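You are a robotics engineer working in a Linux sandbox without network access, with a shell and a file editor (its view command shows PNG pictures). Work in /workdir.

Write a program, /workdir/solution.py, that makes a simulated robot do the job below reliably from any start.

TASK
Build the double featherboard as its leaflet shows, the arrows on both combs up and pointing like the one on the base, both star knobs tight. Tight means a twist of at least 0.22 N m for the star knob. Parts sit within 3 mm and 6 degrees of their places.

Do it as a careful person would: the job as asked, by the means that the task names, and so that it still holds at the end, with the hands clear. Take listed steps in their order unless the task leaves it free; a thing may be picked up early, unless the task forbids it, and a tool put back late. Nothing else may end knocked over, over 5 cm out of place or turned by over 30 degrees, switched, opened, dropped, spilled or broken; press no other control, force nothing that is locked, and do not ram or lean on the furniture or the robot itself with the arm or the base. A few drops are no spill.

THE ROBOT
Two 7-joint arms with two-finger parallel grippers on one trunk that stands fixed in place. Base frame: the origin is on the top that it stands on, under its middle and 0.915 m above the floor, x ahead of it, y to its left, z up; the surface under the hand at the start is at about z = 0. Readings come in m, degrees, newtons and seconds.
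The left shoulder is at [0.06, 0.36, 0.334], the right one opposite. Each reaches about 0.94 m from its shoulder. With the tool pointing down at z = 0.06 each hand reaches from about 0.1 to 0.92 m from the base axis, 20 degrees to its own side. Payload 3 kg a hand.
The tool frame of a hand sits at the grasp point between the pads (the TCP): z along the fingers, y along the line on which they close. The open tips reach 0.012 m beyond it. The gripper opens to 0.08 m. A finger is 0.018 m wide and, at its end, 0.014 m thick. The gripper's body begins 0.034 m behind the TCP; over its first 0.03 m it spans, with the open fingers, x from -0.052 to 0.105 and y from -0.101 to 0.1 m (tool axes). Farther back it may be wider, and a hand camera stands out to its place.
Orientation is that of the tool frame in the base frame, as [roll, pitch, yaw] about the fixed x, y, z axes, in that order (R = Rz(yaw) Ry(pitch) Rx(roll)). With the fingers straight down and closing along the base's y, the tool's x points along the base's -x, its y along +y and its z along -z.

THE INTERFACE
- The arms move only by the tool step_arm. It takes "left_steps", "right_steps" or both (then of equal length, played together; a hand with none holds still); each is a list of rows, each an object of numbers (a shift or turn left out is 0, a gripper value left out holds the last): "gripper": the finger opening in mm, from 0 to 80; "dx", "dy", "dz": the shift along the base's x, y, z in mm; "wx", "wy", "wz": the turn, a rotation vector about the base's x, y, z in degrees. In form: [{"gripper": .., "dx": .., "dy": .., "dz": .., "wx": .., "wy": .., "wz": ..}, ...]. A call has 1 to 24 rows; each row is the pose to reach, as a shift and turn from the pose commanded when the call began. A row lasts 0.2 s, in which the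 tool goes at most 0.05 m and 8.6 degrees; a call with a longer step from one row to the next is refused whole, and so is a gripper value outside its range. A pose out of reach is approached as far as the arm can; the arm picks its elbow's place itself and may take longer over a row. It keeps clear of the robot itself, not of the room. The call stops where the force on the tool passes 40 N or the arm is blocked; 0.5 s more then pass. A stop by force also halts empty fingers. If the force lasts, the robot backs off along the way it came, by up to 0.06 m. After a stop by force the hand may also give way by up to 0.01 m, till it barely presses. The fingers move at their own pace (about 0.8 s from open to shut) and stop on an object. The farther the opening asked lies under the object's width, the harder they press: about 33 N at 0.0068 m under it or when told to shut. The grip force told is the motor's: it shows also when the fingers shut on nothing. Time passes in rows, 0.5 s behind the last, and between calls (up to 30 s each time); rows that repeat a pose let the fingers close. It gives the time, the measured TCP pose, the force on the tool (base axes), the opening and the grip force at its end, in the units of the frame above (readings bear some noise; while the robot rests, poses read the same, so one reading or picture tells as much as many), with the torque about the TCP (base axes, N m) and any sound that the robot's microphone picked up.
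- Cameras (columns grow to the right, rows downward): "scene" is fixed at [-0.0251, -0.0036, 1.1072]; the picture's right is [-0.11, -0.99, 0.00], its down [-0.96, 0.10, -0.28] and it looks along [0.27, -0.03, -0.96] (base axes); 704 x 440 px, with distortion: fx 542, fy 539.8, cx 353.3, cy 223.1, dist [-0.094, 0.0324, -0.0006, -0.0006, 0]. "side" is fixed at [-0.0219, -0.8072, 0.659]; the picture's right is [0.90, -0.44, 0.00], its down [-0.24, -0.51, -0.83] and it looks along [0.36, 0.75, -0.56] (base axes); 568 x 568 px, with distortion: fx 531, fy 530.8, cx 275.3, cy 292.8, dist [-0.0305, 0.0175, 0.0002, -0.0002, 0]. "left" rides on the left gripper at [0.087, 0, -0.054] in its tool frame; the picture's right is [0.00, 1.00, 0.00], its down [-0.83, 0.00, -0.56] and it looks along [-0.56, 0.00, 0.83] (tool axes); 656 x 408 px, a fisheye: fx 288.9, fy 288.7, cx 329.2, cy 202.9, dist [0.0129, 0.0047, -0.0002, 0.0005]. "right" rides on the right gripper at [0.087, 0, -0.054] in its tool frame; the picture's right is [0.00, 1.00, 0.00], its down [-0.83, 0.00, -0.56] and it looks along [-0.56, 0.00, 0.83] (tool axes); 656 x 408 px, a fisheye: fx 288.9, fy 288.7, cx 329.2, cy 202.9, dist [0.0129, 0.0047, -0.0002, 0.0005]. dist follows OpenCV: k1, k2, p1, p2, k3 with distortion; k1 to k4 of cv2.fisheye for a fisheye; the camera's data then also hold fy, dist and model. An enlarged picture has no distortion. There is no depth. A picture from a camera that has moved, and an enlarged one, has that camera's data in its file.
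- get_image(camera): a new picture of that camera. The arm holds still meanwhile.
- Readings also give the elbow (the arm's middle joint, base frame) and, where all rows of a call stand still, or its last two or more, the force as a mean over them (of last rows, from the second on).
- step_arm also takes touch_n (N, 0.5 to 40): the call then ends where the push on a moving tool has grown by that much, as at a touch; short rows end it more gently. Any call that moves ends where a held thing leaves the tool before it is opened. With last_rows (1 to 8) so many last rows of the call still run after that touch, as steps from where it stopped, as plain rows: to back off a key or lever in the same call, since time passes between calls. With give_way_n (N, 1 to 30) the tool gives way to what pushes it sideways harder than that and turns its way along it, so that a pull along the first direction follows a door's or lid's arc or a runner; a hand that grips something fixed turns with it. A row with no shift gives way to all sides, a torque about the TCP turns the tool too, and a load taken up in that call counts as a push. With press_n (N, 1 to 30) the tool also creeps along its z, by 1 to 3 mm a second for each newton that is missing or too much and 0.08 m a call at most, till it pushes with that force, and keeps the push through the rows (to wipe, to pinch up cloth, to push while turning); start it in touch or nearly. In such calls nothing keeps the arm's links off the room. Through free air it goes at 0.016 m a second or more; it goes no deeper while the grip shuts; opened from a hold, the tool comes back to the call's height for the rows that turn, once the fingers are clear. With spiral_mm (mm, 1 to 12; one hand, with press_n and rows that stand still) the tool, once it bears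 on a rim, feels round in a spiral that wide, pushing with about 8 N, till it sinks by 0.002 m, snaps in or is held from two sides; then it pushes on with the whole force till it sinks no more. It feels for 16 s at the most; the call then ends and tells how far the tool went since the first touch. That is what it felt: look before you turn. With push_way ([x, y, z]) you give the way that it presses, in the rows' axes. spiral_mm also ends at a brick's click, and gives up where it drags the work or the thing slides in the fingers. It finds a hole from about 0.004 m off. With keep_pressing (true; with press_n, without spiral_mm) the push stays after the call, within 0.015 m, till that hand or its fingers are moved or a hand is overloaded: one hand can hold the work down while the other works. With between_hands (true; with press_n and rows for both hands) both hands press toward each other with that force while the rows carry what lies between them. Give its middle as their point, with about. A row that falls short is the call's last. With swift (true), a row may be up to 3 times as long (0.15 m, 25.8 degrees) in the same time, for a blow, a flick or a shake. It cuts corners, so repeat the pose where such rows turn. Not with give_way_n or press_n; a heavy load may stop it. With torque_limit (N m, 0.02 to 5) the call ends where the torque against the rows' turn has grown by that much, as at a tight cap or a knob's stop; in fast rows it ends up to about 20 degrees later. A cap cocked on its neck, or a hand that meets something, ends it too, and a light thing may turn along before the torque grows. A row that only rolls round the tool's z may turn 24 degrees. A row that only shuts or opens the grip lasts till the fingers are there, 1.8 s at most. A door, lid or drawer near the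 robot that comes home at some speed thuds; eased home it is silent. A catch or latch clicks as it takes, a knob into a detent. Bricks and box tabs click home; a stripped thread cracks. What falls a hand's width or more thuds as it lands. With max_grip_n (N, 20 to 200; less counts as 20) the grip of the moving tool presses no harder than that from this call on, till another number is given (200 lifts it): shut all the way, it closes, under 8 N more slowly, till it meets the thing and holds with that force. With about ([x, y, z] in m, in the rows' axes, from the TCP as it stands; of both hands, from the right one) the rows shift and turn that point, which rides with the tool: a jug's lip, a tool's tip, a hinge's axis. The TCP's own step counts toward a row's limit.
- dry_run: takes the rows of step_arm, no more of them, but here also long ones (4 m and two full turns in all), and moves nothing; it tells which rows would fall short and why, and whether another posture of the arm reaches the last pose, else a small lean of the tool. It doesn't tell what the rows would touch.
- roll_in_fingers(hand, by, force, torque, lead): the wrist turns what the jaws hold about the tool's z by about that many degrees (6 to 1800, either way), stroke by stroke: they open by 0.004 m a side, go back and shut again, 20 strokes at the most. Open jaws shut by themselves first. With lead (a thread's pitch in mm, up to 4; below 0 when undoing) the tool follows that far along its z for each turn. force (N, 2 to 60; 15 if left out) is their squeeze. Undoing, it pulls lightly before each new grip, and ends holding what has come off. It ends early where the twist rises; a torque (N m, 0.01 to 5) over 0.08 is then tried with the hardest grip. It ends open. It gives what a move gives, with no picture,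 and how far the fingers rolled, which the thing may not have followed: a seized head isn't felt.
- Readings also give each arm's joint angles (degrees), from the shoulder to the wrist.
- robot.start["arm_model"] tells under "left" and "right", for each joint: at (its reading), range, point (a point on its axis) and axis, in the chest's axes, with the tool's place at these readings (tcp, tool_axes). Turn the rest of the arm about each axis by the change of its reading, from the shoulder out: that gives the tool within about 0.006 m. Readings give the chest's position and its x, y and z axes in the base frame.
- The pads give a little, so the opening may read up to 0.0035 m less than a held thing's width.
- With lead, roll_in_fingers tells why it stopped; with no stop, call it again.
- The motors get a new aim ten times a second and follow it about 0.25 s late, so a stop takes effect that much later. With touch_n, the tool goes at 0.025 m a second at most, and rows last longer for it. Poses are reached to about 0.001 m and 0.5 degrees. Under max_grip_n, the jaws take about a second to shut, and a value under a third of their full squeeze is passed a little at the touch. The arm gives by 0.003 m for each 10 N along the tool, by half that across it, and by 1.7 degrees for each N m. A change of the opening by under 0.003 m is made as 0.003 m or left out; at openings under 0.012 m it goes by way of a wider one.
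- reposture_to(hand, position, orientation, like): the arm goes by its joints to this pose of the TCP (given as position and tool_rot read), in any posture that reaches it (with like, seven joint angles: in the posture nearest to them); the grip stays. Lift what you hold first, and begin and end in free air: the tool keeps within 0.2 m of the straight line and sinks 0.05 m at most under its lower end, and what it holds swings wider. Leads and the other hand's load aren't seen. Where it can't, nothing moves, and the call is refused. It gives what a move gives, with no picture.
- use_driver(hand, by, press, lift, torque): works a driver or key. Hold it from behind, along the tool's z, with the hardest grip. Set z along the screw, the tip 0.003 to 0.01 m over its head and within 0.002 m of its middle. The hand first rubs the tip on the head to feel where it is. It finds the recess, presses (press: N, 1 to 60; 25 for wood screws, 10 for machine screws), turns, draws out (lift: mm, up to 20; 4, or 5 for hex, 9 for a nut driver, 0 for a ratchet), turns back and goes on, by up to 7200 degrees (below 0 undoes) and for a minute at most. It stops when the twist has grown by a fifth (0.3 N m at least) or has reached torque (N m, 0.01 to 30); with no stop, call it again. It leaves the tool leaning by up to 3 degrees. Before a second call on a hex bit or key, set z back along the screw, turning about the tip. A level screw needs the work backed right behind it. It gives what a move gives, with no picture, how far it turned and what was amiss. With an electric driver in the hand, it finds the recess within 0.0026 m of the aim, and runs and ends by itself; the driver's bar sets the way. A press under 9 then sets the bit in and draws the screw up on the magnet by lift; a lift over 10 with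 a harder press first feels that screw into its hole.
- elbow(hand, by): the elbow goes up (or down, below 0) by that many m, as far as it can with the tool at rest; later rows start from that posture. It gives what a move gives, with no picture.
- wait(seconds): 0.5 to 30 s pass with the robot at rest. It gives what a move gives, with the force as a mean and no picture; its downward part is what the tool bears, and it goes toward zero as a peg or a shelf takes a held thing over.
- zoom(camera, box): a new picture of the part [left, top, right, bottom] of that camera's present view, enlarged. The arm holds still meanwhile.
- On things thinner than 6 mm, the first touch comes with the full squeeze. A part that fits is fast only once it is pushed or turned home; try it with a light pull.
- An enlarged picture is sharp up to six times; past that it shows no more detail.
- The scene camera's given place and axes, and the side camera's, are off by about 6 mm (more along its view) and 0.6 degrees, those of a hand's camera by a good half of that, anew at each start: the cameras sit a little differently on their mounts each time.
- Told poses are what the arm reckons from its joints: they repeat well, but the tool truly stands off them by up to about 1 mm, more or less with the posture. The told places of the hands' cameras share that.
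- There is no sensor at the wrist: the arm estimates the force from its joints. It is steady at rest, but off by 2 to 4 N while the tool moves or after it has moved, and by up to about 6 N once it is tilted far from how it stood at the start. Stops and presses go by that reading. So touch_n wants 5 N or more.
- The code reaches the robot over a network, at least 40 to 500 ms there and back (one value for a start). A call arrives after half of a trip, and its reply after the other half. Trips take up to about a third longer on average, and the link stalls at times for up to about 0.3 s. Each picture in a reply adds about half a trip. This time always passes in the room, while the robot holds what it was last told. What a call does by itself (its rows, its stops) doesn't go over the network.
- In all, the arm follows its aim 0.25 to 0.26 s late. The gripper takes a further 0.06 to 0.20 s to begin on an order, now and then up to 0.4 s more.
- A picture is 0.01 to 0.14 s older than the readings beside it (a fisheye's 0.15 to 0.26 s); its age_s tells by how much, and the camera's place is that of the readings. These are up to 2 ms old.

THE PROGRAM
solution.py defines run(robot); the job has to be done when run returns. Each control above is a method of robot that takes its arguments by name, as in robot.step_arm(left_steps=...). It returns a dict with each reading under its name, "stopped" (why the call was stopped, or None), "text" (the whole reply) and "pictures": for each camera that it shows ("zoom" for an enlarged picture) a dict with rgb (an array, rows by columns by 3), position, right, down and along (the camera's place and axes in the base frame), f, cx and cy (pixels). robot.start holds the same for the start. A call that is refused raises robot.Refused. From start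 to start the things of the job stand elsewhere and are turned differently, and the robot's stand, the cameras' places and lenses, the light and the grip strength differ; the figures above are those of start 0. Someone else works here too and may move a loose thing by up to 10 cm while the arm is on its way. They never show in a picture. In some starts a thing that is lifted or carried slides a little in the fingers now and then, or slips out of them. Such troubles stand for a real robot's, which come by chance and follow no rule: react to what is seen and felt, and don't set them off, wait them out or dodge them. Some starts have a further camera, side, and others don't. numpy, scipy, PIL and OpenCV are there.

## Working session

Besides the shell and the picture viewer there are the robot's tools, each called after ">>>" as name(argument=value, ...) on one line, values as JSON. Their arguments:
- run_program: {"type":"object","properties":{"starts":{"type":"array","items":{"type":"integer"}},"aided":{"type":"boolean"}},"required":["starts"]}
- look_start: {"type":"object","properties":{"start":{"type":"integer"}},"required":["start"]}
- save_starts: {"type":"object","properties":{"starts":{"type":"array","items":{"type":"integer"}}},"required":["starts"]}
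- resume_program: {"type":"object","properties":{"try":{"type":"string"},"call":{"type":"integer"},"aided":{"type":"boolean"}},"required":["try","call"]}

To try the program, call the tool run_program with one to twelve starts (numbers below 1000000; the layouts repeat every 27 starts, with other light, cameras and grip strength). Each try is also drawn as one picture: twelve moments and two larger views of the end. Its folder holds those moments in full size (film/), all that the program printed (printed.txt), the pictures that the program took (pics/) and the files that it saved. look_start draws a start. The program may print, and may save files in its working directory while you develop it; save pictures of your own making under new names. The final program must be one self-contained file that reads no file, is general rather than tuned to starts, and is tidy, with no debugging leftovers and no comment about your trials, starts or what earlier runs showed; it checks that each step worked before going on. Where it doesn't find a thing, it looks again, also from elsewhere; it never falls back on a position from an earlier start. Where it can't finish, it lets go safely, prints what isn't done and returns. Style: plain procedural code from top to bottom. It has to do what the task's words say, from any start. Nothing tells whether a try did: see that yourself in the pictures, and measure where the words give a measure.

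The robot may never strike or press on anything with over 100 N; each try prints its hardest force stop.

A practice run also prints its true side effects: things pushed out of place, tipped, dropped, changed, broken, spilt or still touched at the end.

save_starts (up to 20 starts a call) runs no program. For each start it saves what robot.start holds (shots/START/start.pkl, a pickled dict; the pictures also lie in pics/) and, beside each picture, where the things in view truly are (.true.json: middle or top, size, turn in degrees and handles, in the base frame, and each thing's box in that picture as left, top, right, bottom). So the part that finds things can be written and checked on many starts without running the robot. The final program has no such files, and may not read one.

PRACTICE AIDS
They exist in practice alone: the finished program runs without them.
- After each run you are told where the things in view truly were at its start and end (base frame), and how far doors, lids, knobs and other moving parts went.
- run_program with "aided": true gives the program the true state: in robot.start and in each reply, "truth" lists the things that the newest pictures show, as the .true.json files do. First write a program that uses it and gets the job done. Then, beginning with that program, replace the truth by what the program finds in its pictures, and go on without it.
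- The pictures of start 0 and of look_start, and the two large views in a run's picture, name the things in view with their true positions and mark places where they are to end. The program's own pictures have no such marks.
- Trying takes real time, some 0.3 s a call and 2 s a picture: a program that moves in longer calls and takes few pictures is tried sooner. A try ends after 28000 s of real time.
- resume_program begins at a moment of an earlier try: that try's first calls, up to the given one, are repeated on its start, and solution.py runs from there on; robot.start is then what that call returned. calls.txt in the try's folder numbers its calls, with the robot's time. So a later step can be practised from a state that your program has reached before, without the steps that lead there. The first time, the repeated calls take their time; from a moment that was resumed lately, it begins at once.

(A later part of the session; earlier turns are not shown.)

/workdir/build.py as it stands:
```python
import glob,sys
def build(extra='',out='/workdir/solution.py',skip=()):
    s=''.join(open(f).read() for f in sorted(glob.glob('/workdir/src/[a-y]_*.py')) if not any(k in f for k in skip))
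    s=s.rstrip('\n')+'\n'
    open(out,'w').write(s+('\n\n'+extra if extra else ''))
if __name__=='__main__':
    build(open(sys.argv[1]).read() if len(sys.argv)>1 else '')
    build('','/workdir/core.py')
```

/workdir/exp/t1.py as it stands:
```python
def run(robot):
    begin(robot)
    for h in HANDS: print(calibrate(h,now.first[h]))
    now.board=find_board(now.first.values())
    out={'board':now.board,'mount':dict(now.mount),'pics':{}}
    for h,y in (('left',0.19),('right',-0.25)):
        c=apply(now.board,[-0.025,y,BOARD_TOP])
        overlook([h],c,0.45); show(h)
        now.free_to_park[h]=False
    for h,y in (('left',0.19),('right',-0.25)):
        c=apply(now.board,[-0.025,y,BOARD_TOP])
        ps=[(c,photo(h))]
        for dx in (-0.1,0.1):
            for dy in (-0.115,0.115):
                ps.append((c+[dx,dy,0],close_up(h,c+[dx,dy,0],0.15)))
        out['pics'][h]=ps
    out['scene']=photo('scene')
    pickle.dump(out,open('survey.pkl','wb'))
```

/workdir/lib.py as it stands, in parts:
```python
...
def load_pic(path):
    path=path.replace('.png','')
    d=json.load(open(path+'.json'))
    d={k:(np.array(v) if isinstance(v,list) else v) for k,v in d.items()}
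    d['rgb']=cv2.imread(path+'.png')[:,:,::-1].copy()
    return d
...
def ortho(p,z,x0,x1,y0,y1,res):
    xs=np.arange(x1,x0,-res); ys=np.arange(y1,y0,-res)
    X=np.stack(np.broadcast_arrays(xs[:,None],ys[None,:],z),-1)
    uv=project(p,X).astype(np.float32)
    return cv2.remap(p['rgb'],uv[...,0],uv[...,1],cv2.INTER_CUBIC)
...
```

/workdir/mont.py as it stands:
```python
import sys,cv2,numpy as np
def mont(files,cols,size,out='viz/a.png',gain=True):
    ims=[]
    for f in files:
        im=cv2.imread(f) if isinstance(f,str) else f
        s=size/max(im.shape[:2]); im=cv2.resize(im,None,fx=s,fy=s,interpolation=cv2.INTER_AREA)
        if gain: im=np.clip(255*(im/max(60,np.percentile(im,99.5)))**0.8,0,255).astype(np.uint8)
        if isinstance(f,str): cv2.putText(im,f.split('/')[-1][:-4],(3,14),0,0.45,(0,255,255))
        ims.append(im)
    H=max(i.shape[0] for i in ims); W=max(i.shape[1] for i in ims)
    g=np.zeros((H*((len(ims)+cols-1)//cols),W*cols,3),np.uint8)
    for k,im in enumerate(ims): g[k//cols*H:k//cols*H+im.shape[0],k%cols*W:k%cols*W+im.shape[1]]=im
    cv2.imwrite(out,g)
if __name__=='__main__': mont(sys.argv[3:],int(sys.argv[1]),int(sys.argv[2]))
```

>>> run_program(starts=[28,30,37])

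```text
start 28: the program ran to its end; ended at 7 s after 13 calls; force stops 0; side effects: none; picture: runs/019_start28/film.png
truly, at the start (base frame, m): maple featherboard comb middle [0.285, 0.234, 0.027], turned -90.0 degrees; aluminium spacer middle [0.211, -0.323, 0.022], turned -127.0 degrees; brass washer middle [0.27, -0.235, 0.021], turned -180.0 degrees; maple featherboard comb middle [0.415, 0.234, 0.027], turned -90.0 degrees; aluminium spacer middle [0.463, -0.011, 0.022], turned 173.0 degrees; brass washer middle [0.36, -0.235, 0.021], turned -180.0 degrees; star knob middle [0.364, -0.393, 0.012], turned 167.0 degrees; star knob middle [0.453, -0.073, 0.024], turned -97.0 degrees; featherboard leaflet middle [0.631, 0.24, 0.133], turned -90.0 degrees; trivet leaflet middle [0.631, -0.2, 0.133], turned -90.0 degrees; ear defenders middle [0.58, -0.516, 0.041], turned -90.0 degrees; blue kit board middle [0.36, 0.0, 0.01], turned -90.0 degrees; fixings box latch middle [0.464, -0.691, 0.141], turned to 0.0 degrees (shut 0.0, open 100.0); featherboard base middle [0.287, 0.0, 0.051], turned -90.0 degrees; steel bench weight middle [0.32, -0.641, 0.101], turned -90.0 degrees; hinge middle [0.53, -0.745, 0.093], turned -90.0 degrees
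truly, at the end (base frame, m): maple featherboard comb middle [0.285, 0.234, 0.027], turned -90.0 degrees; aluminium spacer middle [0.211, -0.323, 0.022], turned -127.0 degrees; brass washer middle [0.27, -0.235, 0.021], turned -180.0 degrees; maple featherboard comb middle [0.415, 0.234, 0.027], turned -90.0 degrees; aluminium spacer middle [0.463, -0.011, 0.022], turned 173.0 degrees; brass washer middle [0.36, -0.235, 0.021], turned -180.0 degrees; star knob middle [0.364, -0.393, 0.012], turned 167.0 degrees; star knob middle [0.453, -0.073, 0.024], turned -97.0 degrees; trivet leaflet middle [0.631, -0.2, 0.133], turned -90.0 degrees; featherboard leaflet middle [0.631, 0.24, 0.133], turned -90.0 degrees; blue kit board middle [0.36, 0.0, 0.01], turned -90.0 degrees; featherboard base middle [0.287, 0.0, 0.051], turned -90.0 degrees
truly, parts that move: fixings box latch turns from 0 (shut) to 100 (open) degrees: 0 at the start, 0 to 0 on the way, 0 at the end
True
True
 left t 2.9 None [0.4038, 0.1895, 0.3844] [-180.0, -18.8, 179.9] F [-0.1, -1.4, 0.2] T [0.25, -0.01, -0.13] open 0.0799 0.0
 right t 4.6 None [0.4035, -0.2495, 0.3829] [180.0, -18.8, -179.8] F [0.0, -0.5, 1.0] T [0.04, -0.14, -0.05] open 0.0799 0.1

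start 30: the program ran to its end; ended at 6 s after 13 calls; force stops 0; side effects: none; picture: runs/019_start30/film.png
truly, at the start (base frame, m): maple featherboard comb middle [0.235, 0.284, 0.027], turned -90.0 degrees; aluminium spacer middle [0.169, 0.116, 0.022], turned -87.0 degrees; brass washer middle [0.22, -0.185, 0.021], turned 180.0 degrees; maple featherboard comb middle [0.365, 0.284, 0.027], turned -90.0 degrees; aluminium spacer middle [0.332, -0.081, 0.022], turned 117.0 degrees; brass washer middle [0.31, -0.185, 0.021], turned 180.0 degrees; star knob middle [0.266, -0.37, 0.018], turned 76.0 degrees; star knob middle [0.384, -0.023, 0.024], turned -150.0 degrees; ear defenders middle [0.53, -0.466, 0.041], turned -90.0 degrees; featherboard leaflet middle [0.581, 0.29, 0.133], turned -90.0 degrees; trivet leaflet middle [0.581, -0.15, 0.133], turned -90.0 degrees; fixings box latch middle [0.414, -0.641, 0.141], turned to 0.0 degrees (shut 0.0, open 100.0); blue kit board middle [0.31, 0.05, 0.01], turned -90.0 degrees; hinge middle [0.48, -0.695, 0.093], turned -90.0 degrees; steel bench weight middle [0.27, -0.591, 0.101], turned -90.0 degrees; dowel box lid middle [0.27, -0.591, 0.068], turned -96.0 degrees
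truly, at the end (base frame, m): maple featherboard comb middle [0.235, 0.284, 0.027], turned -90.0 degrees; aluminium spacer middle [0.169, 0.116, 0.022], turned -87.0 degrees; brass washer middle [0.22, -0.185, 0.021], turned 180.0 degrees; maple featherboard comb middle [0.365, 0.284, 0.027], turned -90.0 degrees; aluminium spacer middle [0.332, -0.081, 0.022], turned 117.0 degrees; brass washer middle [0.31, -0.185, 0.021], turned 180.0 degrees; star knob middle [0.266, -0.37, 0.018], turned 76.0 degrees; star knob middle [0.384, -0.023, 0.024], turned -150.0 degrees; trivet leaflet middle [0.581, -0.15, 0.133], turned -90.0 degrees; featherboard leaflet middle [0.581, 0.29, 0.133], turned -90.0 degrees; blue kit board middle [0.31, 0.05, 0.01], turned -90.0 degrees; featherboard base middle [0.237, 0.05, 0.051], turned -90.0 degrees
truly, parts that move: fixings box latch turns from 0 (shut) to 100 (open) degrees: 0 at the start, 0 to 0 on the way, 0 at the end
True
True
 left t 3.0 None [0.351, 0.2372, 0.3836] [-179.9, -18.8, 179.9] F [-2.6, -1.2, 0.1] T [0.4, -0.41, 0.05] open 0.0801 0.0
 right t 4.6 None [0.3514, -0.2019, 0.3821] [-179.7, -18.8, 180.0] F [-1.1, -1.7, 0.9] T [0.27, -0.11, -0.01] open 0.0801 0.1

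start 37: the program ran to its end; ended at 6 s after 13 calls; force stops 0; side effects: none; picture: runs/019_start37/film.png
truly, at the start (base frame, m): maple featherboard comb middle [0.285, 0.384, 0.027], turned -90.0 degrees; aluminium spacer middle [0.494, 0.226, 0.022], turned 54.0 degrees; brass washer middle [0.27, -0.085, 0.021], turned -180.0 degrees; maple featherboard comb middle [0.415, 0.384, 0.027], turned -90.0 degrees; aluminium spacer middle [0.206, -0.199, 0.022], turned -157.0 degrees; brass washer middle [0.36, -0.085, 0.021], turned -180.0 degrees; star knob middle [0.174, 0.039, 0.018], turned 102.0 degrees; star knob middle [0.26, -0.179, 0.024], turned 57.0 degrees; trivet leaflet middle [0.631, -0.05, 0.133], turned -90.0 degrees; featherboard leaflet middle [0.641, 0.418, 0.133], turned -90.0 degrees; blue kit board middle [0.36, 0.15, 0.01], turned -90.0 degrees; ear defenders middle [0.58, -0.366, 0.041], turned -90.0 degrees; featherboard base middle [0.287, 0.15, 0.051], turned -90.0 degrees
truly, at the end (base frame, m): maple featherboard comb middle [0.285, 0.384, 0.027], turned -90.0 degrees; aluminium spacer middle [0.494, 0.226, 0.022], turned 54.0 degrees; brass washer middle [0.27, -0.085, 0.021], turned -180.0 degrees; maple featherboard comb middle [0.415, 0.384, 0.027], turned -90.0 degrees; aluminium spacer middle [0.206, -0.199, 0.022], turned -157.0 degrees; brass washer middle [0.36, -0.085, 0.021], turned -180.0 degrees; star knob middle [0.174, 0.039, 0.018], turned 102.0 degrees; star knob middle [0.26, -0.179, 0.024], turned 57.0 degrees; trivet leaflet middle [0.631, -0.05, 0.133], turned -90.0 degrees; featherboard leaflet middle [0.641, 0.418, 0.133], turned -90.0 degrees; featherboard base middle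 [0.287, 0.15, 0.051], turned -90.0 degrees; blue kit board middle [0.36, 0.15, 0.01], turned -90.0 degrees
True
True
 left t 2.7 None [0.3915, 0.3387, 0.3845] [180.0, -18.7, 179.8] F [-0.3, 0.3, -1.9] T [-0.04, -0.05, -0.09] open 0.0799 0.1
 right t 4.4 None [0.3913, -0.1027, 0.3828] [179.8, -18.9, 179.9] F [1.0, -1.3, 0.2] T [0.27, 0.15, -0.04] open 0.0799 0.1
```

```bash
cd /workdir && python3 mont.py 5 380 runs/019_start30/pics/0[01][1-9]*.png runs/019_start30/pics/010*.png; ls runs/019_start30/pics | grep png
```

```text
000_left.png
000_right.png
000_scene.png
000_side.png
003_left.png
004_zoom.png
005_zoom.png
006_zoom.png
008_zoom.png
009_right.png
010_zoom.png
011_zoom.png
012_zoom.png
013_zoom.png
014_scene.png
```

View /workdir/viz/a.png

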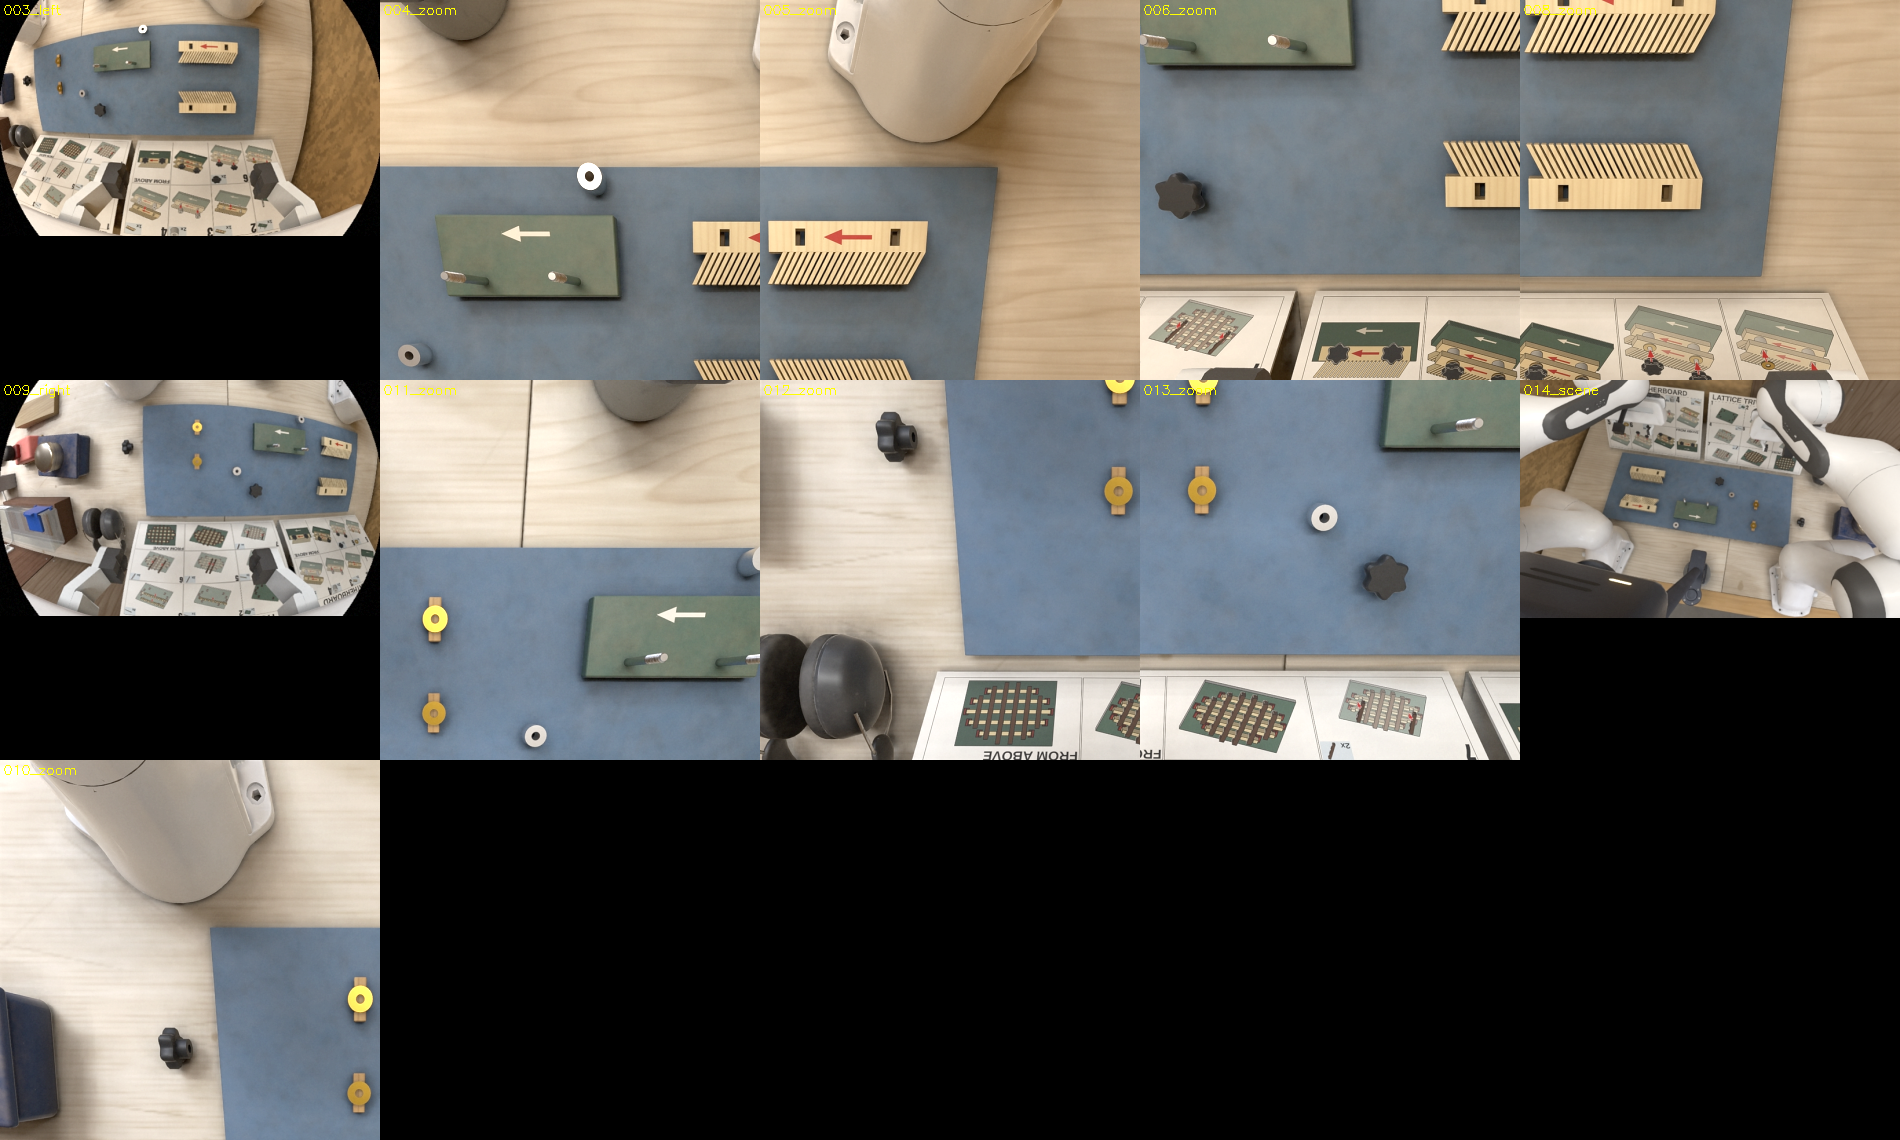

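```bash
cd /workdir && sed -i 's/print(calibrate(h,now.first\[h\]))/calibrate(h,now.first[h])/; s/; show(h)//' exp/t1.py && cat exp/common.py exp/t1.py > exp/_x.py; python3 build.py exp/_x.py
```

```text
(no output)
```

>>> run_program(starts=[33,35,38,43,44,49,50,52,40,36])

```text
start 33: the program ran to its end; ended at 9 s after 13 calls; force stops 0; side effects: none; picture: runs/020_start33/film.png
truly, at the start (base frame, m): maple featherboard comb middle [0.285, 0.234, 0.027], turned -90.0 degrees; aluminium spacer middle [0.335, -0.404, 0.011], turned -175.0 degrees; brass washer middle [0.27, -0.235, 0.021], turned 180.0 degrees; maple featherboard comb middle [0.415, 0.234, 0.027], turned -90.0 degrees; aluminium spacer middle [0.414, 0.112, 0.022], turned -52.0 degrees; brass washer middle [0.36, -0.235, 0.021], turned 180.0 degrees; star knob middle [0.431, -0.274, 0.024], turned 50.0 degrees; star knob middle [0.241, -0.317, 0.024], turned 80.0 degrees; trivet leaflet middle [0.631, -0.2, 0.133], turned -90.0 degrees; featherboard leaflet middle [0.631, 0.245, 0.133], turned -89.0 degrees; blue kit board middle [0.36, 0.0, 0.01], turned -90.0 degrees; ear defenders middle [0.58, -0.516, 0.041], turned -90.0 degrees; featherboard base middle [0.287, 0.0, 0.051], turned -90.0 degrees
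truly, at the end (base frame, m): maple featherboard comb middle [0.285, 0.234, 0.027], turned -90.0 degrees; aluminium spacer middle [0.335, -0.404, 0.011], turned -175.0 degrees; brass washer middle [0.27, -0.235, 0.021], turned 180.0 degrees; maple featherboard comb middle [0.415, 0.234, 0.027], turned -90.0 degrees; aluminium spacer middle [0.414, 0.112, 0.022], turned -52.0 degrees; brass washer middle [0.36, -0.235, 0.021], turned 180.0 degrees; star knob middle [0.431, -0.274, 0.024], turned 50.0 degrees; star knob middle [0.241, -0.317, 0.024], turned 80.0 degrees; trivet leaflet middle [0.631, -0.2, 0.133], turned -90.0 degrees; featherboard leaflet middle [0.631, 0.245, 0.133], turned -89.0 degrees; blue kit board middle [0.36, 0.0, 0.01], turned -90.0 degrees; featherboard base middle [0.287, 0.0, 0.051], turned -90.0 degrees

start 35: the program ran to its end; ended at 12 s after 13 calls; force stops 0; side effects: none; picture: runs/020_start35/film.png
truly, at the start (base frame, m): maple featherboard comb middle [0.285, 0.284, 0.027], turned -90.0 degrees; aluminium spacer middle [0.188, -0.127, 0.011], turned 90.0 degrees; brass washer middle [0.27, -0.185, 0.021], turned 180.0 degrees; maple featherboard comb middle [0.415, 0.284, 0.027], turned -90.0 degrees; aluminium spacer middle [0.193, 0.099, 0.01], turned -54.0 degrees; brass washer middle [0.36, -0.185, 0.021], turned 180.0 degrees; star knob middle [0.424, -0.113, 0.024], turned 62.0 degrees; star knob middle [0.452, -0.039, 0.024], turned 97.0 degrees; featherboard leaflet middle [0.631, 0.29, 0.133], turned -90.0 degrees; trivet leaflet middle [0.631, -0.15, 0.133], turned -90.0 degrees; ear defenders middle [0.58, -0.466, 0.041], turned -90.0 degrees; blue kit board middle [0.36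, 0.05, 0.01], turned -90.0 degrees; featherboard base middle [0.287, 0.05, 0.051], turned -90.0 degrees
truly, at the end (base frame, m): maple featherboard comb middle [0.285, 0.284, 0.027], turned -90.0 degrees; aluminium spacer middle [0.188, -0.127, 0.011], turned 90.0 degrees; brass washer middle [0.27, -0.185, 0.021], turned 180.0 degrees; maple featherboard comb middle [0.415, 0.284, 0.027], turned -90.0 degrees; aluminium spacer middle [0.193, 0.099, 0.01], turned -54.0 degrees; brass washer middle [0.36, -0.185, 0.021], turned 180.0 degrees; star knob middle [0.424, -0.113, 0.024], turned 62.0 degrees; star knob middle [0.452, -0.039, 0.024], turned 97.0 degrees; trivet leaflet middle [0.631, -0.15, 0.133], turned -90.0 degrees; featherboard leaflet middle [0.631, 0.29, 0.133], turned -90.0 degrees; featherboard base middle [0.287, 0.05, 0.051], turned -90.0 degrees; blue kit board middle [0.36, 0.05, 0.01], turned -90.0 degrees

start 38: the program ran to its end; ended at 7 s after 13 calls; force stops 0; side effects: none; picture: runs/020_start38/film.png
truly, at the start (base frame, m): maple featherboard comb middle [0.235, 0.234, 0.027], turned -90.0 degrees; aluminium spacer middle [0.274, -0.406, 0.011], turned -179.0 degrees; brass washer middle [0.22, -0.235, 0.021], turned 180.0 degrees; maple featherboard comb middle [0.365, 0.234, 0.027], turned -90.0 degrees; aluminium spacer middle [0.379, -0.243, 0.022], turned -41.0 degrees; brass washer middle [0.31, -0.235, 0.021], turned 180.0 degrees; star knob middle [0.403, -0.083, 0.024], turned 144.0 degrees; star knob middle [0.219, -0.319, 0.024], turned -1.0 degrees; featherboard leaflet middle [0.587, 0.238, 0.133], turned -89.0 degrees; trivet leaflet middle [0.581, -0.2, 0.133], turned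 -90.0 degrees; ear defenders middle [0.53, -0.516, 0.041], turned -90.0 degrees; blue kit board middle [0.31, 0.0, 0.01], turned -90.0 degrees; fixings box latch middle [0.414, -0.691, 0.141], turned to 0.0 degrees (shut 0.0, open 100.0); featherboard base middle [0.237, 0.0, 0.051], turned -90.0 degrees
truly, at the end (base frame, m): maple featherboard comb middle [0.235, 0.234, 0.027], turned -90.0 degrees; aluminium spacer middle [0.274, -0.406, 0.011], turned -179.0 degrees; brass washer middle [0.22, -0.235, 0.021], turned 180.0 degrees; maple featherboard comb middle [0.365, 0.234, 0.027], turned -90.0 degrees; aluminium spacer middle [0.379, -0.243, 0.022], turned -41.0 degrees; brass washer middle [0.31, -0.235, 0.021], turned 180.0 degrees; star knob middle [0.403, -0.083, 0.024], turned 144.0 degrees; star knob middle [0.219, -0.319, 0.024], turned -1.0 degrees; trivet leaflet middle [0.581, -0.2, 0.133], turned -90.0 degrees; featherboard leaflet middle [0.587, 0.238, 0.133], turned -89.0 degrees; featherboard base middle [0.237, 0.0, 0.051], turned -90.0 degrees; blue kit board middle [0.31, 0.0, 0.01], turned -90.0 degrees
truly, parts that move: fixings box latch turns from 0 (shut) to 100 (open) degrees: 0 at the start, 0 to 0 on the way, 0 at the end

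start 43: the program ran to its end; ended at 5 s after 13 calls; force stops 0; side effects: none; picture: runs/020_start43/film.png
truly, at the start (base frame, m): maple featherboard comb middle [0.285, 0.334, 0.027], turned -90.0 degrees; aluminium spacer middle [0.393, -0.301, 0.011], turned 180.0 degrees; brass washer middle [0.27, -0.135, 0.021], turned 180.0 degrees; maple featherboard comb middle [0.415, 0.334, 0.027], turned -90.0 degrees; aluminium spacer middle [0.322, -0.063, 0.022], turned -60.0 degrees; brass washer middle [0.36, -0.135, 0.021], turned 180.0 degrees; star knob middle [0.437, -0.224, 0.024], turned -79.0 degrees; star knob middle [0.271, -0.292, 0.012], turned -106.0 degrees; featherboard leaflet middle [0.637, 0.388, 0.133], turned -91.0 degrees; trivet leaflet middle [0.631, -0.1, 0.133], turned -90.0 degrees; ear defenders middle [0.58, -0.416, 0.041], turned -90.0 degrees; blue kit board middle [0.36, 0.1, 0.01], turned -90.0 degrees; featherboard base middle [0.287, 0.1, 0.051], turned -90.0 degrees; fixings box latch middle [0.464, -0.591, 0.141], turned to 0.0 degrees (shut 0.0, open 100.0); steel bench weight middle [0.32, -0.541, 0.101], turned -90.0 degrees; dowel box lid middle [0.32, -0.541, 0.068], turned -96.0 degrees
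truly, at the end (base frame, m): maple featherboard comb middle [0.285, 0.334, 0.027], turned -90.0 degrees; aluminium spacer middle [0.393, -0.301, 0.011], turned 180.0 degrees; brass washer middle [0.27, -0.135, 0.021], turned 180.0 degrees; maple featherboard comb middle [0.415, 0.334, 0.027], turned -90.0 degrees; aluminium spacer middle [0.322, -0.063, 0.022], turned -60.0 degrees; brass washer middle [0.36, -0.135, 0.021], turned 180.0 degrees; star knob middle [0.437, -0.224, 0.024], turned -79.0 degrees; star knob middle [0.271, -0.292, 0.012], turned -106.0 degrees; trivet leaflet middle [0.631, -0.1, 0.133], turned -90.0 degrees; featherboard leaflet middle [0.637, 0.388, 0.133], turned -91.0 degrees; blue kit board middle [0.36, 0.1, 0.01], turned -90.0 degrees; featherboard base middle [0.287, 0.1, 0.051], turned -90.0 degrees
truly, parts that move: fixings box latch turns from 0 (shut) to 100 (open) degrees: 0 at the start, 0 to 0 on the way, 0 at the end

start 44: the program ran to its end; ended at 5 s after 13 calls; force stops 0; side effects: none; picture: runs/020_start44/film.png
truly, at the start (base frame, m): maple featherboard comb middle [0.285, 0.284, 0.027], turned -90.0 degrees; aluminium spacer middle [0.421, -0.354, 0.011], turned 1.0 degrees; brass washer middle [0.27, -0.185, 0.021], turned -180.0 degrees; maple featherboard comb middle [0.415, 0.284, 0.027], turned -90.0 degrees; aluminium spacer middle [0.322, -0.246, 0.022], turned -171.0 degrees; brass washer middle [0.36, -0.185, 0.021], turned -180.0 degrees; star knob middle [0.19, -0.138, 0.015], turned 109.0 degrees; star knob middle [0.388, -0.039, 0.024], turned 142.0 degrees; trivet leaflet middle [0.631, -0.15, 0.133], turned -90.0 degrees; ear defenders middle [0.58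, -0.466, 0.041], turned -90.0 degrees; featherboard leaflet middle [0.631, 0.29, 0.133], turned -90.0 degrees; fixings box latch middle [0.464, -0.641, 0.141], turned to 0.0 degrees (shut 0.0, open 100.0); blue kit board middle [0.36, 0.05, 0.01], turned -90.0 degrees; featherboard base middle [0.287, 0.05, 0.051], turned -90.0 degrees; steel bench weight middle [0.32, -0.591, 0.101], turned -90.0 degrees; dowel box lid middle [0.32, -0.591, 0.068], turned -96.0 degrees
truly, at the end (base frame, m): maple featherboard comb middle [0.285, 0.284, 0.027], turned -90.0 degrees; aluminium spacer middle [0.421, -0.354, 0.011], turned 1.0 degrees; brass washer middle [0.27, -0.185, 0.021], turned -180.0 degrees; maple featherboard comb middle [0.415, 0.284, 0.027], turned -90.0 degrees; aluminium spacer middle [0.322, -0.246, 0.022], turned -171.0 degrees; brass washer middle [0.36, -0.185, 0.021], turned -180.0 degrees; star knob middle [0.19, -0.138, 0.015], turned 109.0 degrees; star knob middle [0.388, -0.039, 0.024], turned 142.0 degrees; trivet leaflet middle [0.631, -0.15, 0.133], turned -90.0 degrees; featherboard leaflet middle [0.631, 0.29, 0.133], turned -90.0 degrees; blue kit board middle [0.36, 0.05, 0.01], turned -90.0 degrees; featherboard base middle [0.287, 0.05, 0.051], turned -90.0 degrees
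truly, parts that move: fixings box latch turns from 0 (shut) to 100 (open) degrees: 0 at the start, 0 to 0 on the way, 0 at the end

start 49: the program ran to its end; ended at 6 s after 13 calls; force stops 0; side effects: none; picture: runs/020_start49/film.png
truly, at the start (base frame, m): maple featherboard comb middle [0.285, 0.234, 0.027], turned -90.0 degrees; aluminium spacer middle [0.186, -0.357, 0.011], turned 93.0 degrees; brass washer middle [0.27, -0.235, 0.021], turned -180.0 degrees; maple featherboard comb middle [0.415, 0.234, 0.027], turned -90.0 degrees; aluminium spacer middle [0.416, -0.249, 0.022], turned 90.0 degrees; brass washer middle [0.36, -0.235, 0.021], turned -180.0 degrees; star knob middle [0.192, -0.162, 0.012], turned -27.0 degrees; star knob middle [0.288, -0.403, 0.018], turned -1.0 degrees; trivet leaflet middle [0.631, -0.2, 0.133], turned -90.0 degrees; ear defenders middle [0.58, -0.516, 0.041], turned -90.0 degrees; featherboard leaflet middle [0.633, 0.237, 0.133], turned -89.0 degrees; fixings box latch middle [0.464, -0.691, 0.141], turned to 0.0 degrees (shut 0.0, open 100.0); blue kit board middle [0.36, 0.0, 0.01], turned -90.0 degrees; steel bench weight middle [0.32, -0.641, 0.101], turned -90.0 degrees; dowel box lid middle [0.32, -0.641, 0.068], turned -96.0 degrees; featherboard base middle [0.287, 0.0, 0.051], turned -90.0 degrees
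truly, at the end (base frame, m): maple featherboard comb middle [0.285, 0.234, 0.027], turned -90.0 degrees; aluminium spacer middle [0.186, -0.357, 0.011], turned 93.0 degrees; brass washer middle [0.27, -0.235, 0.021], turned -180.0 degrees; maple featherboard comb middle [0.415, 0.234, 0.027], turned -90.0 degrees; aluminium spacer middle [0.416, -0.249, 0.022], turned 90.0 degrees; brass washer middle [0.36, -0.235, 0.021], turned -180.0 degrees; star knob middle [0.192, -0.162, 0.012], turned -27.0 degrees; star knob middle [0.288, -0.403, 0.018], turned -1.0 degrees; trivet leaflet middle [0.631, -0.2, 0.133], turned -90.0 degrees; featherboard leaflet middle [0.633, 0.237, 0.133], turned -89.0 degrees; blue kit board middle [0.36, 0.0, 0.01], turned -90.0 degrees; featherboard base middle [0.287, 0.0, 0.051], turned -90.0 degrees
truly, parts that move: fixings box latch turns from 0 (shut) to 100 (open) degrees: 0 at the start, 0 to 0 on the way, 0 at the end

start 50: the program ran to its end; ended at 5 s after 13 calls; force stops 0; side effects: none; picture: runs/020_start50/film.png
truly, at the start (base frame, m): maple featherboard comb middle [0.285, 0.234, 0.027], turned -90.0 degrees; aluminium spacer middle [0.183, -0.298, 0.011], turned 89.0 degrees; brass washer middle [0.27, -0.235, 0.021], turned -180.0 degrees; maple featherboard comb middle [0.415, 0.234, 0.027], turned -90.0 degrees; aluminium spacer middle [0.389, -0.393, 0.01], turned 55.0 degrees; brass washer middle [0.36, -0.235, 0.021], turned -180.0 degrees; star knob middle [0.335, -0.302, 0.024], turned 71.0 degrees; star knob middle [0.44, -0.033, 0.024], turned 104.0 degrees; steel bench weight middle [0.32, -0.641, 0.101], turned -90.0 degrees; blue kit board middle [0.36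, 0.0, 0.01], turned -90.0 degrees; trivet leaflet middle [0.631, -0.2, 0.133], turned -90.0 degrees; dowel box lid middle [0.32, -0.641, 0.068], turned -96.0 degrees; fixings box latch middle [0.464, -0.691, 0.141], turned to 0.0 degrees (shut 0.0, open 100.0); featherboard base middle [0.287, 0.0, 0.051], turned -90.0 degrees; ear defenders middle [0.58, -0.516, 0.041], turned -90.0 degrees; featherboard leaflet middle [0.63, 0.249, 0.133], turned -90.0 degrees
truly, at the end (base frame, m): maple featherboard comb middle [0.285, 0.234, 0.027], turned -90.0 degrees; aluminium spacer middle [0.183, -0.298, 0.011], turned 89.0 degrees; brass washer middle [0.27, -0.235, 0.021], turned -180.0 degrees; maple featherboard comb middle [0.415, 0.234, 0.027], turned -90.0 degrees; aluminium spacer middle [0.389, -0.393, 0.01], turned 55.0 degrees; brass washer middle [0.36, -0.235, 0.021], turned -180.0 degrees; star knob middle [0.335, -0.302, 0.024], turned 71.0 degrees; star knob middle [0.44, -0.033, 0.024], turned 104.0 degrees; trivet leaflet middle [0.631, -0.2, 0.133], turned -90.0 degrees; featherboard leaflet middle [0.63, 0.249, 0.133], turned -90.0 degrees; featherboard base middle [0.287, 0.0, 0.051], turned -90.0 degrees; blue kit board middle [0.36, 0.0, 0.01], turned -90.0 degrees
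truly, parts that move: fixings box latch turns from 0 (shut) to 100 (open) degrees: 0 at the start, 0 to 0 on the way, 0 at the end

start 52: the program ran to its end; ended at 10 s after 13 calls; force stops 0; side effects: none; picture: runs/020_start52/film.png
truly, at the start (base frame, m): maple featherboard comb middle [0.235, 0.284, 0.027], turned -90.0 degrees; aluminium spacer middle [0.144, -0.121, 0.01], turned 168.0 degrees; brass washer middle [0.22, -0.185, 0.021], turned 180.0 degrees; maple featherboard comb middle [0.365, 0.284, 0.027], turned -90.0 degrees; aluminium spacer middle [0.441, -0.083, 0.022], turned -3.0 degrees; brass washer middle [0.31, -0.185, 0.021], turned 180.0 degrees; star knob middle [0.282, -0.399, 0.012], turned 141.0 degrees; star knob middle [0.391, -0.201, 0.024], turned -29.0 degrees; trivet leaflet middle [0.581, -0.15, 0.133], turned -90.0 degrees; ear defenders middle [0.53, -0.466, 0.041], turned -90.0 degrees; featherboard leaflet middle [0.581, 0.29, 0.133], turned -90.0 degrees; fixings box latch middle [0.414, -0.641, 0.141], turned to 0.0 degrees (shut 0.0, open 100.0); blue kit board middle [0.31, 0.05, 0.01], turned -90.0 degrees; steel bench weight middle [0.27, -0.591, 0.101], turned -90.0 degrees; featherboard base middle [0.237, 0.05, 0.051], turned -90.0 degrees; hinge middle [0.48, -0.695, 0.093], turned -90.0 degrees
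truly, at the end (base frame, m): maple featherboard comb middle [0.235, 0.284, 0.027], turned -90.0 degrees; aluminium spacer middle [0.144, -0.121, 0.01], turned 168.0 degrees; brass washer middle [0.22, -0.185, 0.021], turned 180.0 degrees; maple featherboard comb middle [0.365, 0.284, 0.027], turned -90.0 degrees; aluminium spacer middle [0.441, -0.083, 0.022], turned -3.0 degrees; brass washer middle [0.31, -0.185, 0.021], turned 180.0 degrees; star knob middle [0.282, -0.399, 0.012], turned 141.0 degrees; star knob middle [0.391, -0.201, 0.024], turned -29.0 degrees; trivet leaflet middle [0.581, -0.15, 0.133], turned -90.0 degrees; featherboard leaflet middle [0.581, 0.29, 0.133], turned -90.0 degrees; featherboard base middle [0.237, 0.05, 0.051], turned -90.0 degrees; blue kit board middle [0.31, 0.05, 0.01], turned -90.0 degrees
truly, parts that move: fixings box latch turns from 0 (shut) to 100 (open) degrees: 0 at the start, 0 to 0 on the way, 0 at the end

start 40: the program ran to its end; ended at 7 s after 13 calls; force stops 0; side effects: none; picture: runs/020_start40/film.png
truly, at the start (base frame, m): maple featherboard comb middle [0.235, 0.184, 0.027], turned -90.0 degrees; aluminium spacer middle [0.382, 0.007, 0.022], turned 180.0 degrees; brass washer middle [0.22, -0.285, 0.021], turned 180.0 degrees; maple featherboard comb middle [0.365, 0.184, 0.027], turned -90.0 degrees; aluminium spacer middle [0.417, -0.213, 0.022], turned -131.0 degrees; brass washer middle [0.31, -0.285, 0.021], turned 180.0 degrees; star knob middle [0.223, -0.197, 0.024], turned -121.0 degrees; star knob middle [0.173, -0.443, 0.012], turned -128.0 degrees; ear defenders middle [0.53, -0.566, 0.041], turned -90.0 degrees; trivet leaflet middle [0.581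, -0.25, 0.133], turned -90.0 degrees; fixings box latch middle [0.414, -0.741, 0.141], turned to 0.0 degrees (shut 0.0, open 100.0); featherboard leaflet middle [0.588, 0.218, 0.133], turned -89.0 degrees; steel bench weight middle [0.27, -0.691, 0.101], turned -90.0 degrees; hinge middle [0.48, -0.795, 0.093], turned -90.0 degrees; dowel box lid middle [0.27, -0.691, 0.068], turned -96.0 degrees; dowel box middle [0.27, -0.691, 0.03], turned -96.0 degrees
truly, at the end (base frame, m): maple featherboard comb middle [0.235, 0.184, 0.027], turned -90.0 degrees; aluminium spacer middle [0.382, 0.007, 0.022], turned 180.0 degrees; brass washer middle [0.22, -0.285, 0.021], turned 180.0 degrees; maple featherboard comb middle [0.365, 0.184, 0.027], turned -90.0 degrees; aluminium spacer middle [0.417, -0.213, 0.022], turned -131.0 degrees; brass washer middle [0.31, -0.285, 0.021], turned 180.0 degrees; star knob middle [0.223, -0.197, 0.024], turned -121.0 degrees; star knob middle [0.173, -0.443, 0.012], turned -128.0 degrees; trivet leaflet middle [0.581, -0.25, 0.133], turned -90.0 degrees; featherboard leaflet middle [0.588, 0.218, 0.133], turned -89.0 degrees; featherboard base middle [0.237, -0.05, 0.051], turned -90.0 degrees; blue kit board middle [0.31, -0.05, 0.01], turned -90.0 degrees
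truly, parts that move: fixings box latch turns from 0 (shut) to 100 (open) degrees: 0 at the start, 0 to 0 on the way, 0 at the end

start 36: the program ran to its end; ended at 11 s after 13 calls; force stops 0; side effects: none; picture: runs/020_start36/film.png
truly, at the start (base frame, m): maple featherboard comb middle [0.235, 0.334, 0.027], turned -90.0 degrees; aluminium spacer middle [0.419, 0.208, 0.022], turned 130.0 degrees; brass washer middle [0.22, -0.135, 0.021], turned 180.0 degrees; maple featherboard comb middle [0.365, 0.334, 0.027], turned -90.0 degrees; aluminium spacer middle [0.162, 0.237, 0.022], turned 18.0 degrees; brass washer middle [0.31, -0.135, 0.021], turned 180.0 degrees; star knob middle [0.349, -0.274, 0.024], turned -2.0 degrees; star knob middle [0.37, -0.157, 0.024], turned -123.0 degrees; featherboard leaflet middle [0.581, 0.34, 0.133], turned -90.0 degrees; trivet leaflet middle [0.581, -0.1, 0.133], turned -90.0 degrees; blue kit board middle [0.31, 0.1, 0.01], turned -90.0 degrees
truly, at the end (base frame, m): maple featherboard comb middle [0.235, 0.334, 0.027], turned -90.0 degrees; aluminium spacer middle [0.419, 0.208, 0.022], turned 130.0 degrees; brass washer middle [0.22, -0.135, 0.021], turned 180.0 degrees; maple featherboard comb middle [0.365, 0.334, 0.027], turned -90.0 degrees; aluminium spacer middle [0.162, 0.237, 0.022], turned 18.0 degrees; brass washer middle [0.31, -0.135, 0.021], turned 180.0 degrees; star knob middle [0.349, -0.274, 0.024], turned -2.0 degrees; star knob middle [0.37, -0.157, 0.024], turned -123.0 degrees; featherboard leaflet middle [0.581, 0.34, 0.133], turned -90.0 degrees; trivet leaflet middle [0.581, -0.1, 0.133], turned -90.0 degrees; featherboard base middle [0.237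, 0.1, 0.051], turned -90.0 degrees; blue kit board middle [0.31, 0.1, 0.01], turned -90.0 degrees
```

```bash
cd /workdir && python3 - <<'EOF'
from lib import *
import pickle
from core import *
m,things,d=pickle.load(open('/workdir/fit1.pkl','rb'))
p=load_pic('runs/010_start0/pics/082_scene'); 
im=ortho(p,0.02,0.2,0.52,0.1,0.4,0.0004)
q=load_pic('runs/010_start0/pics/000_scene'); im2=ortho(q,0.034,0.2,0.52,0.1,0.4,0.0004)
cv2.imwrite('viz/a.png',np.clip(np.hstack([im,im2])[:,:,::-1]*1.5,0,255).astype(np.uint8))
EOF
```

```text
Traceback (most recent call last):
  File "<stdin>", line 7, in <module>
  File "/workdir/lib.py", line 6, in load_pic
    d=json.load(open(path+'.json'))
                ~~~~^^^^^^^^^^^^^^
FileNotFoundError: [Errno 2] No such file or directory: 'runs/010_start0/pics/000_scene.json'
```

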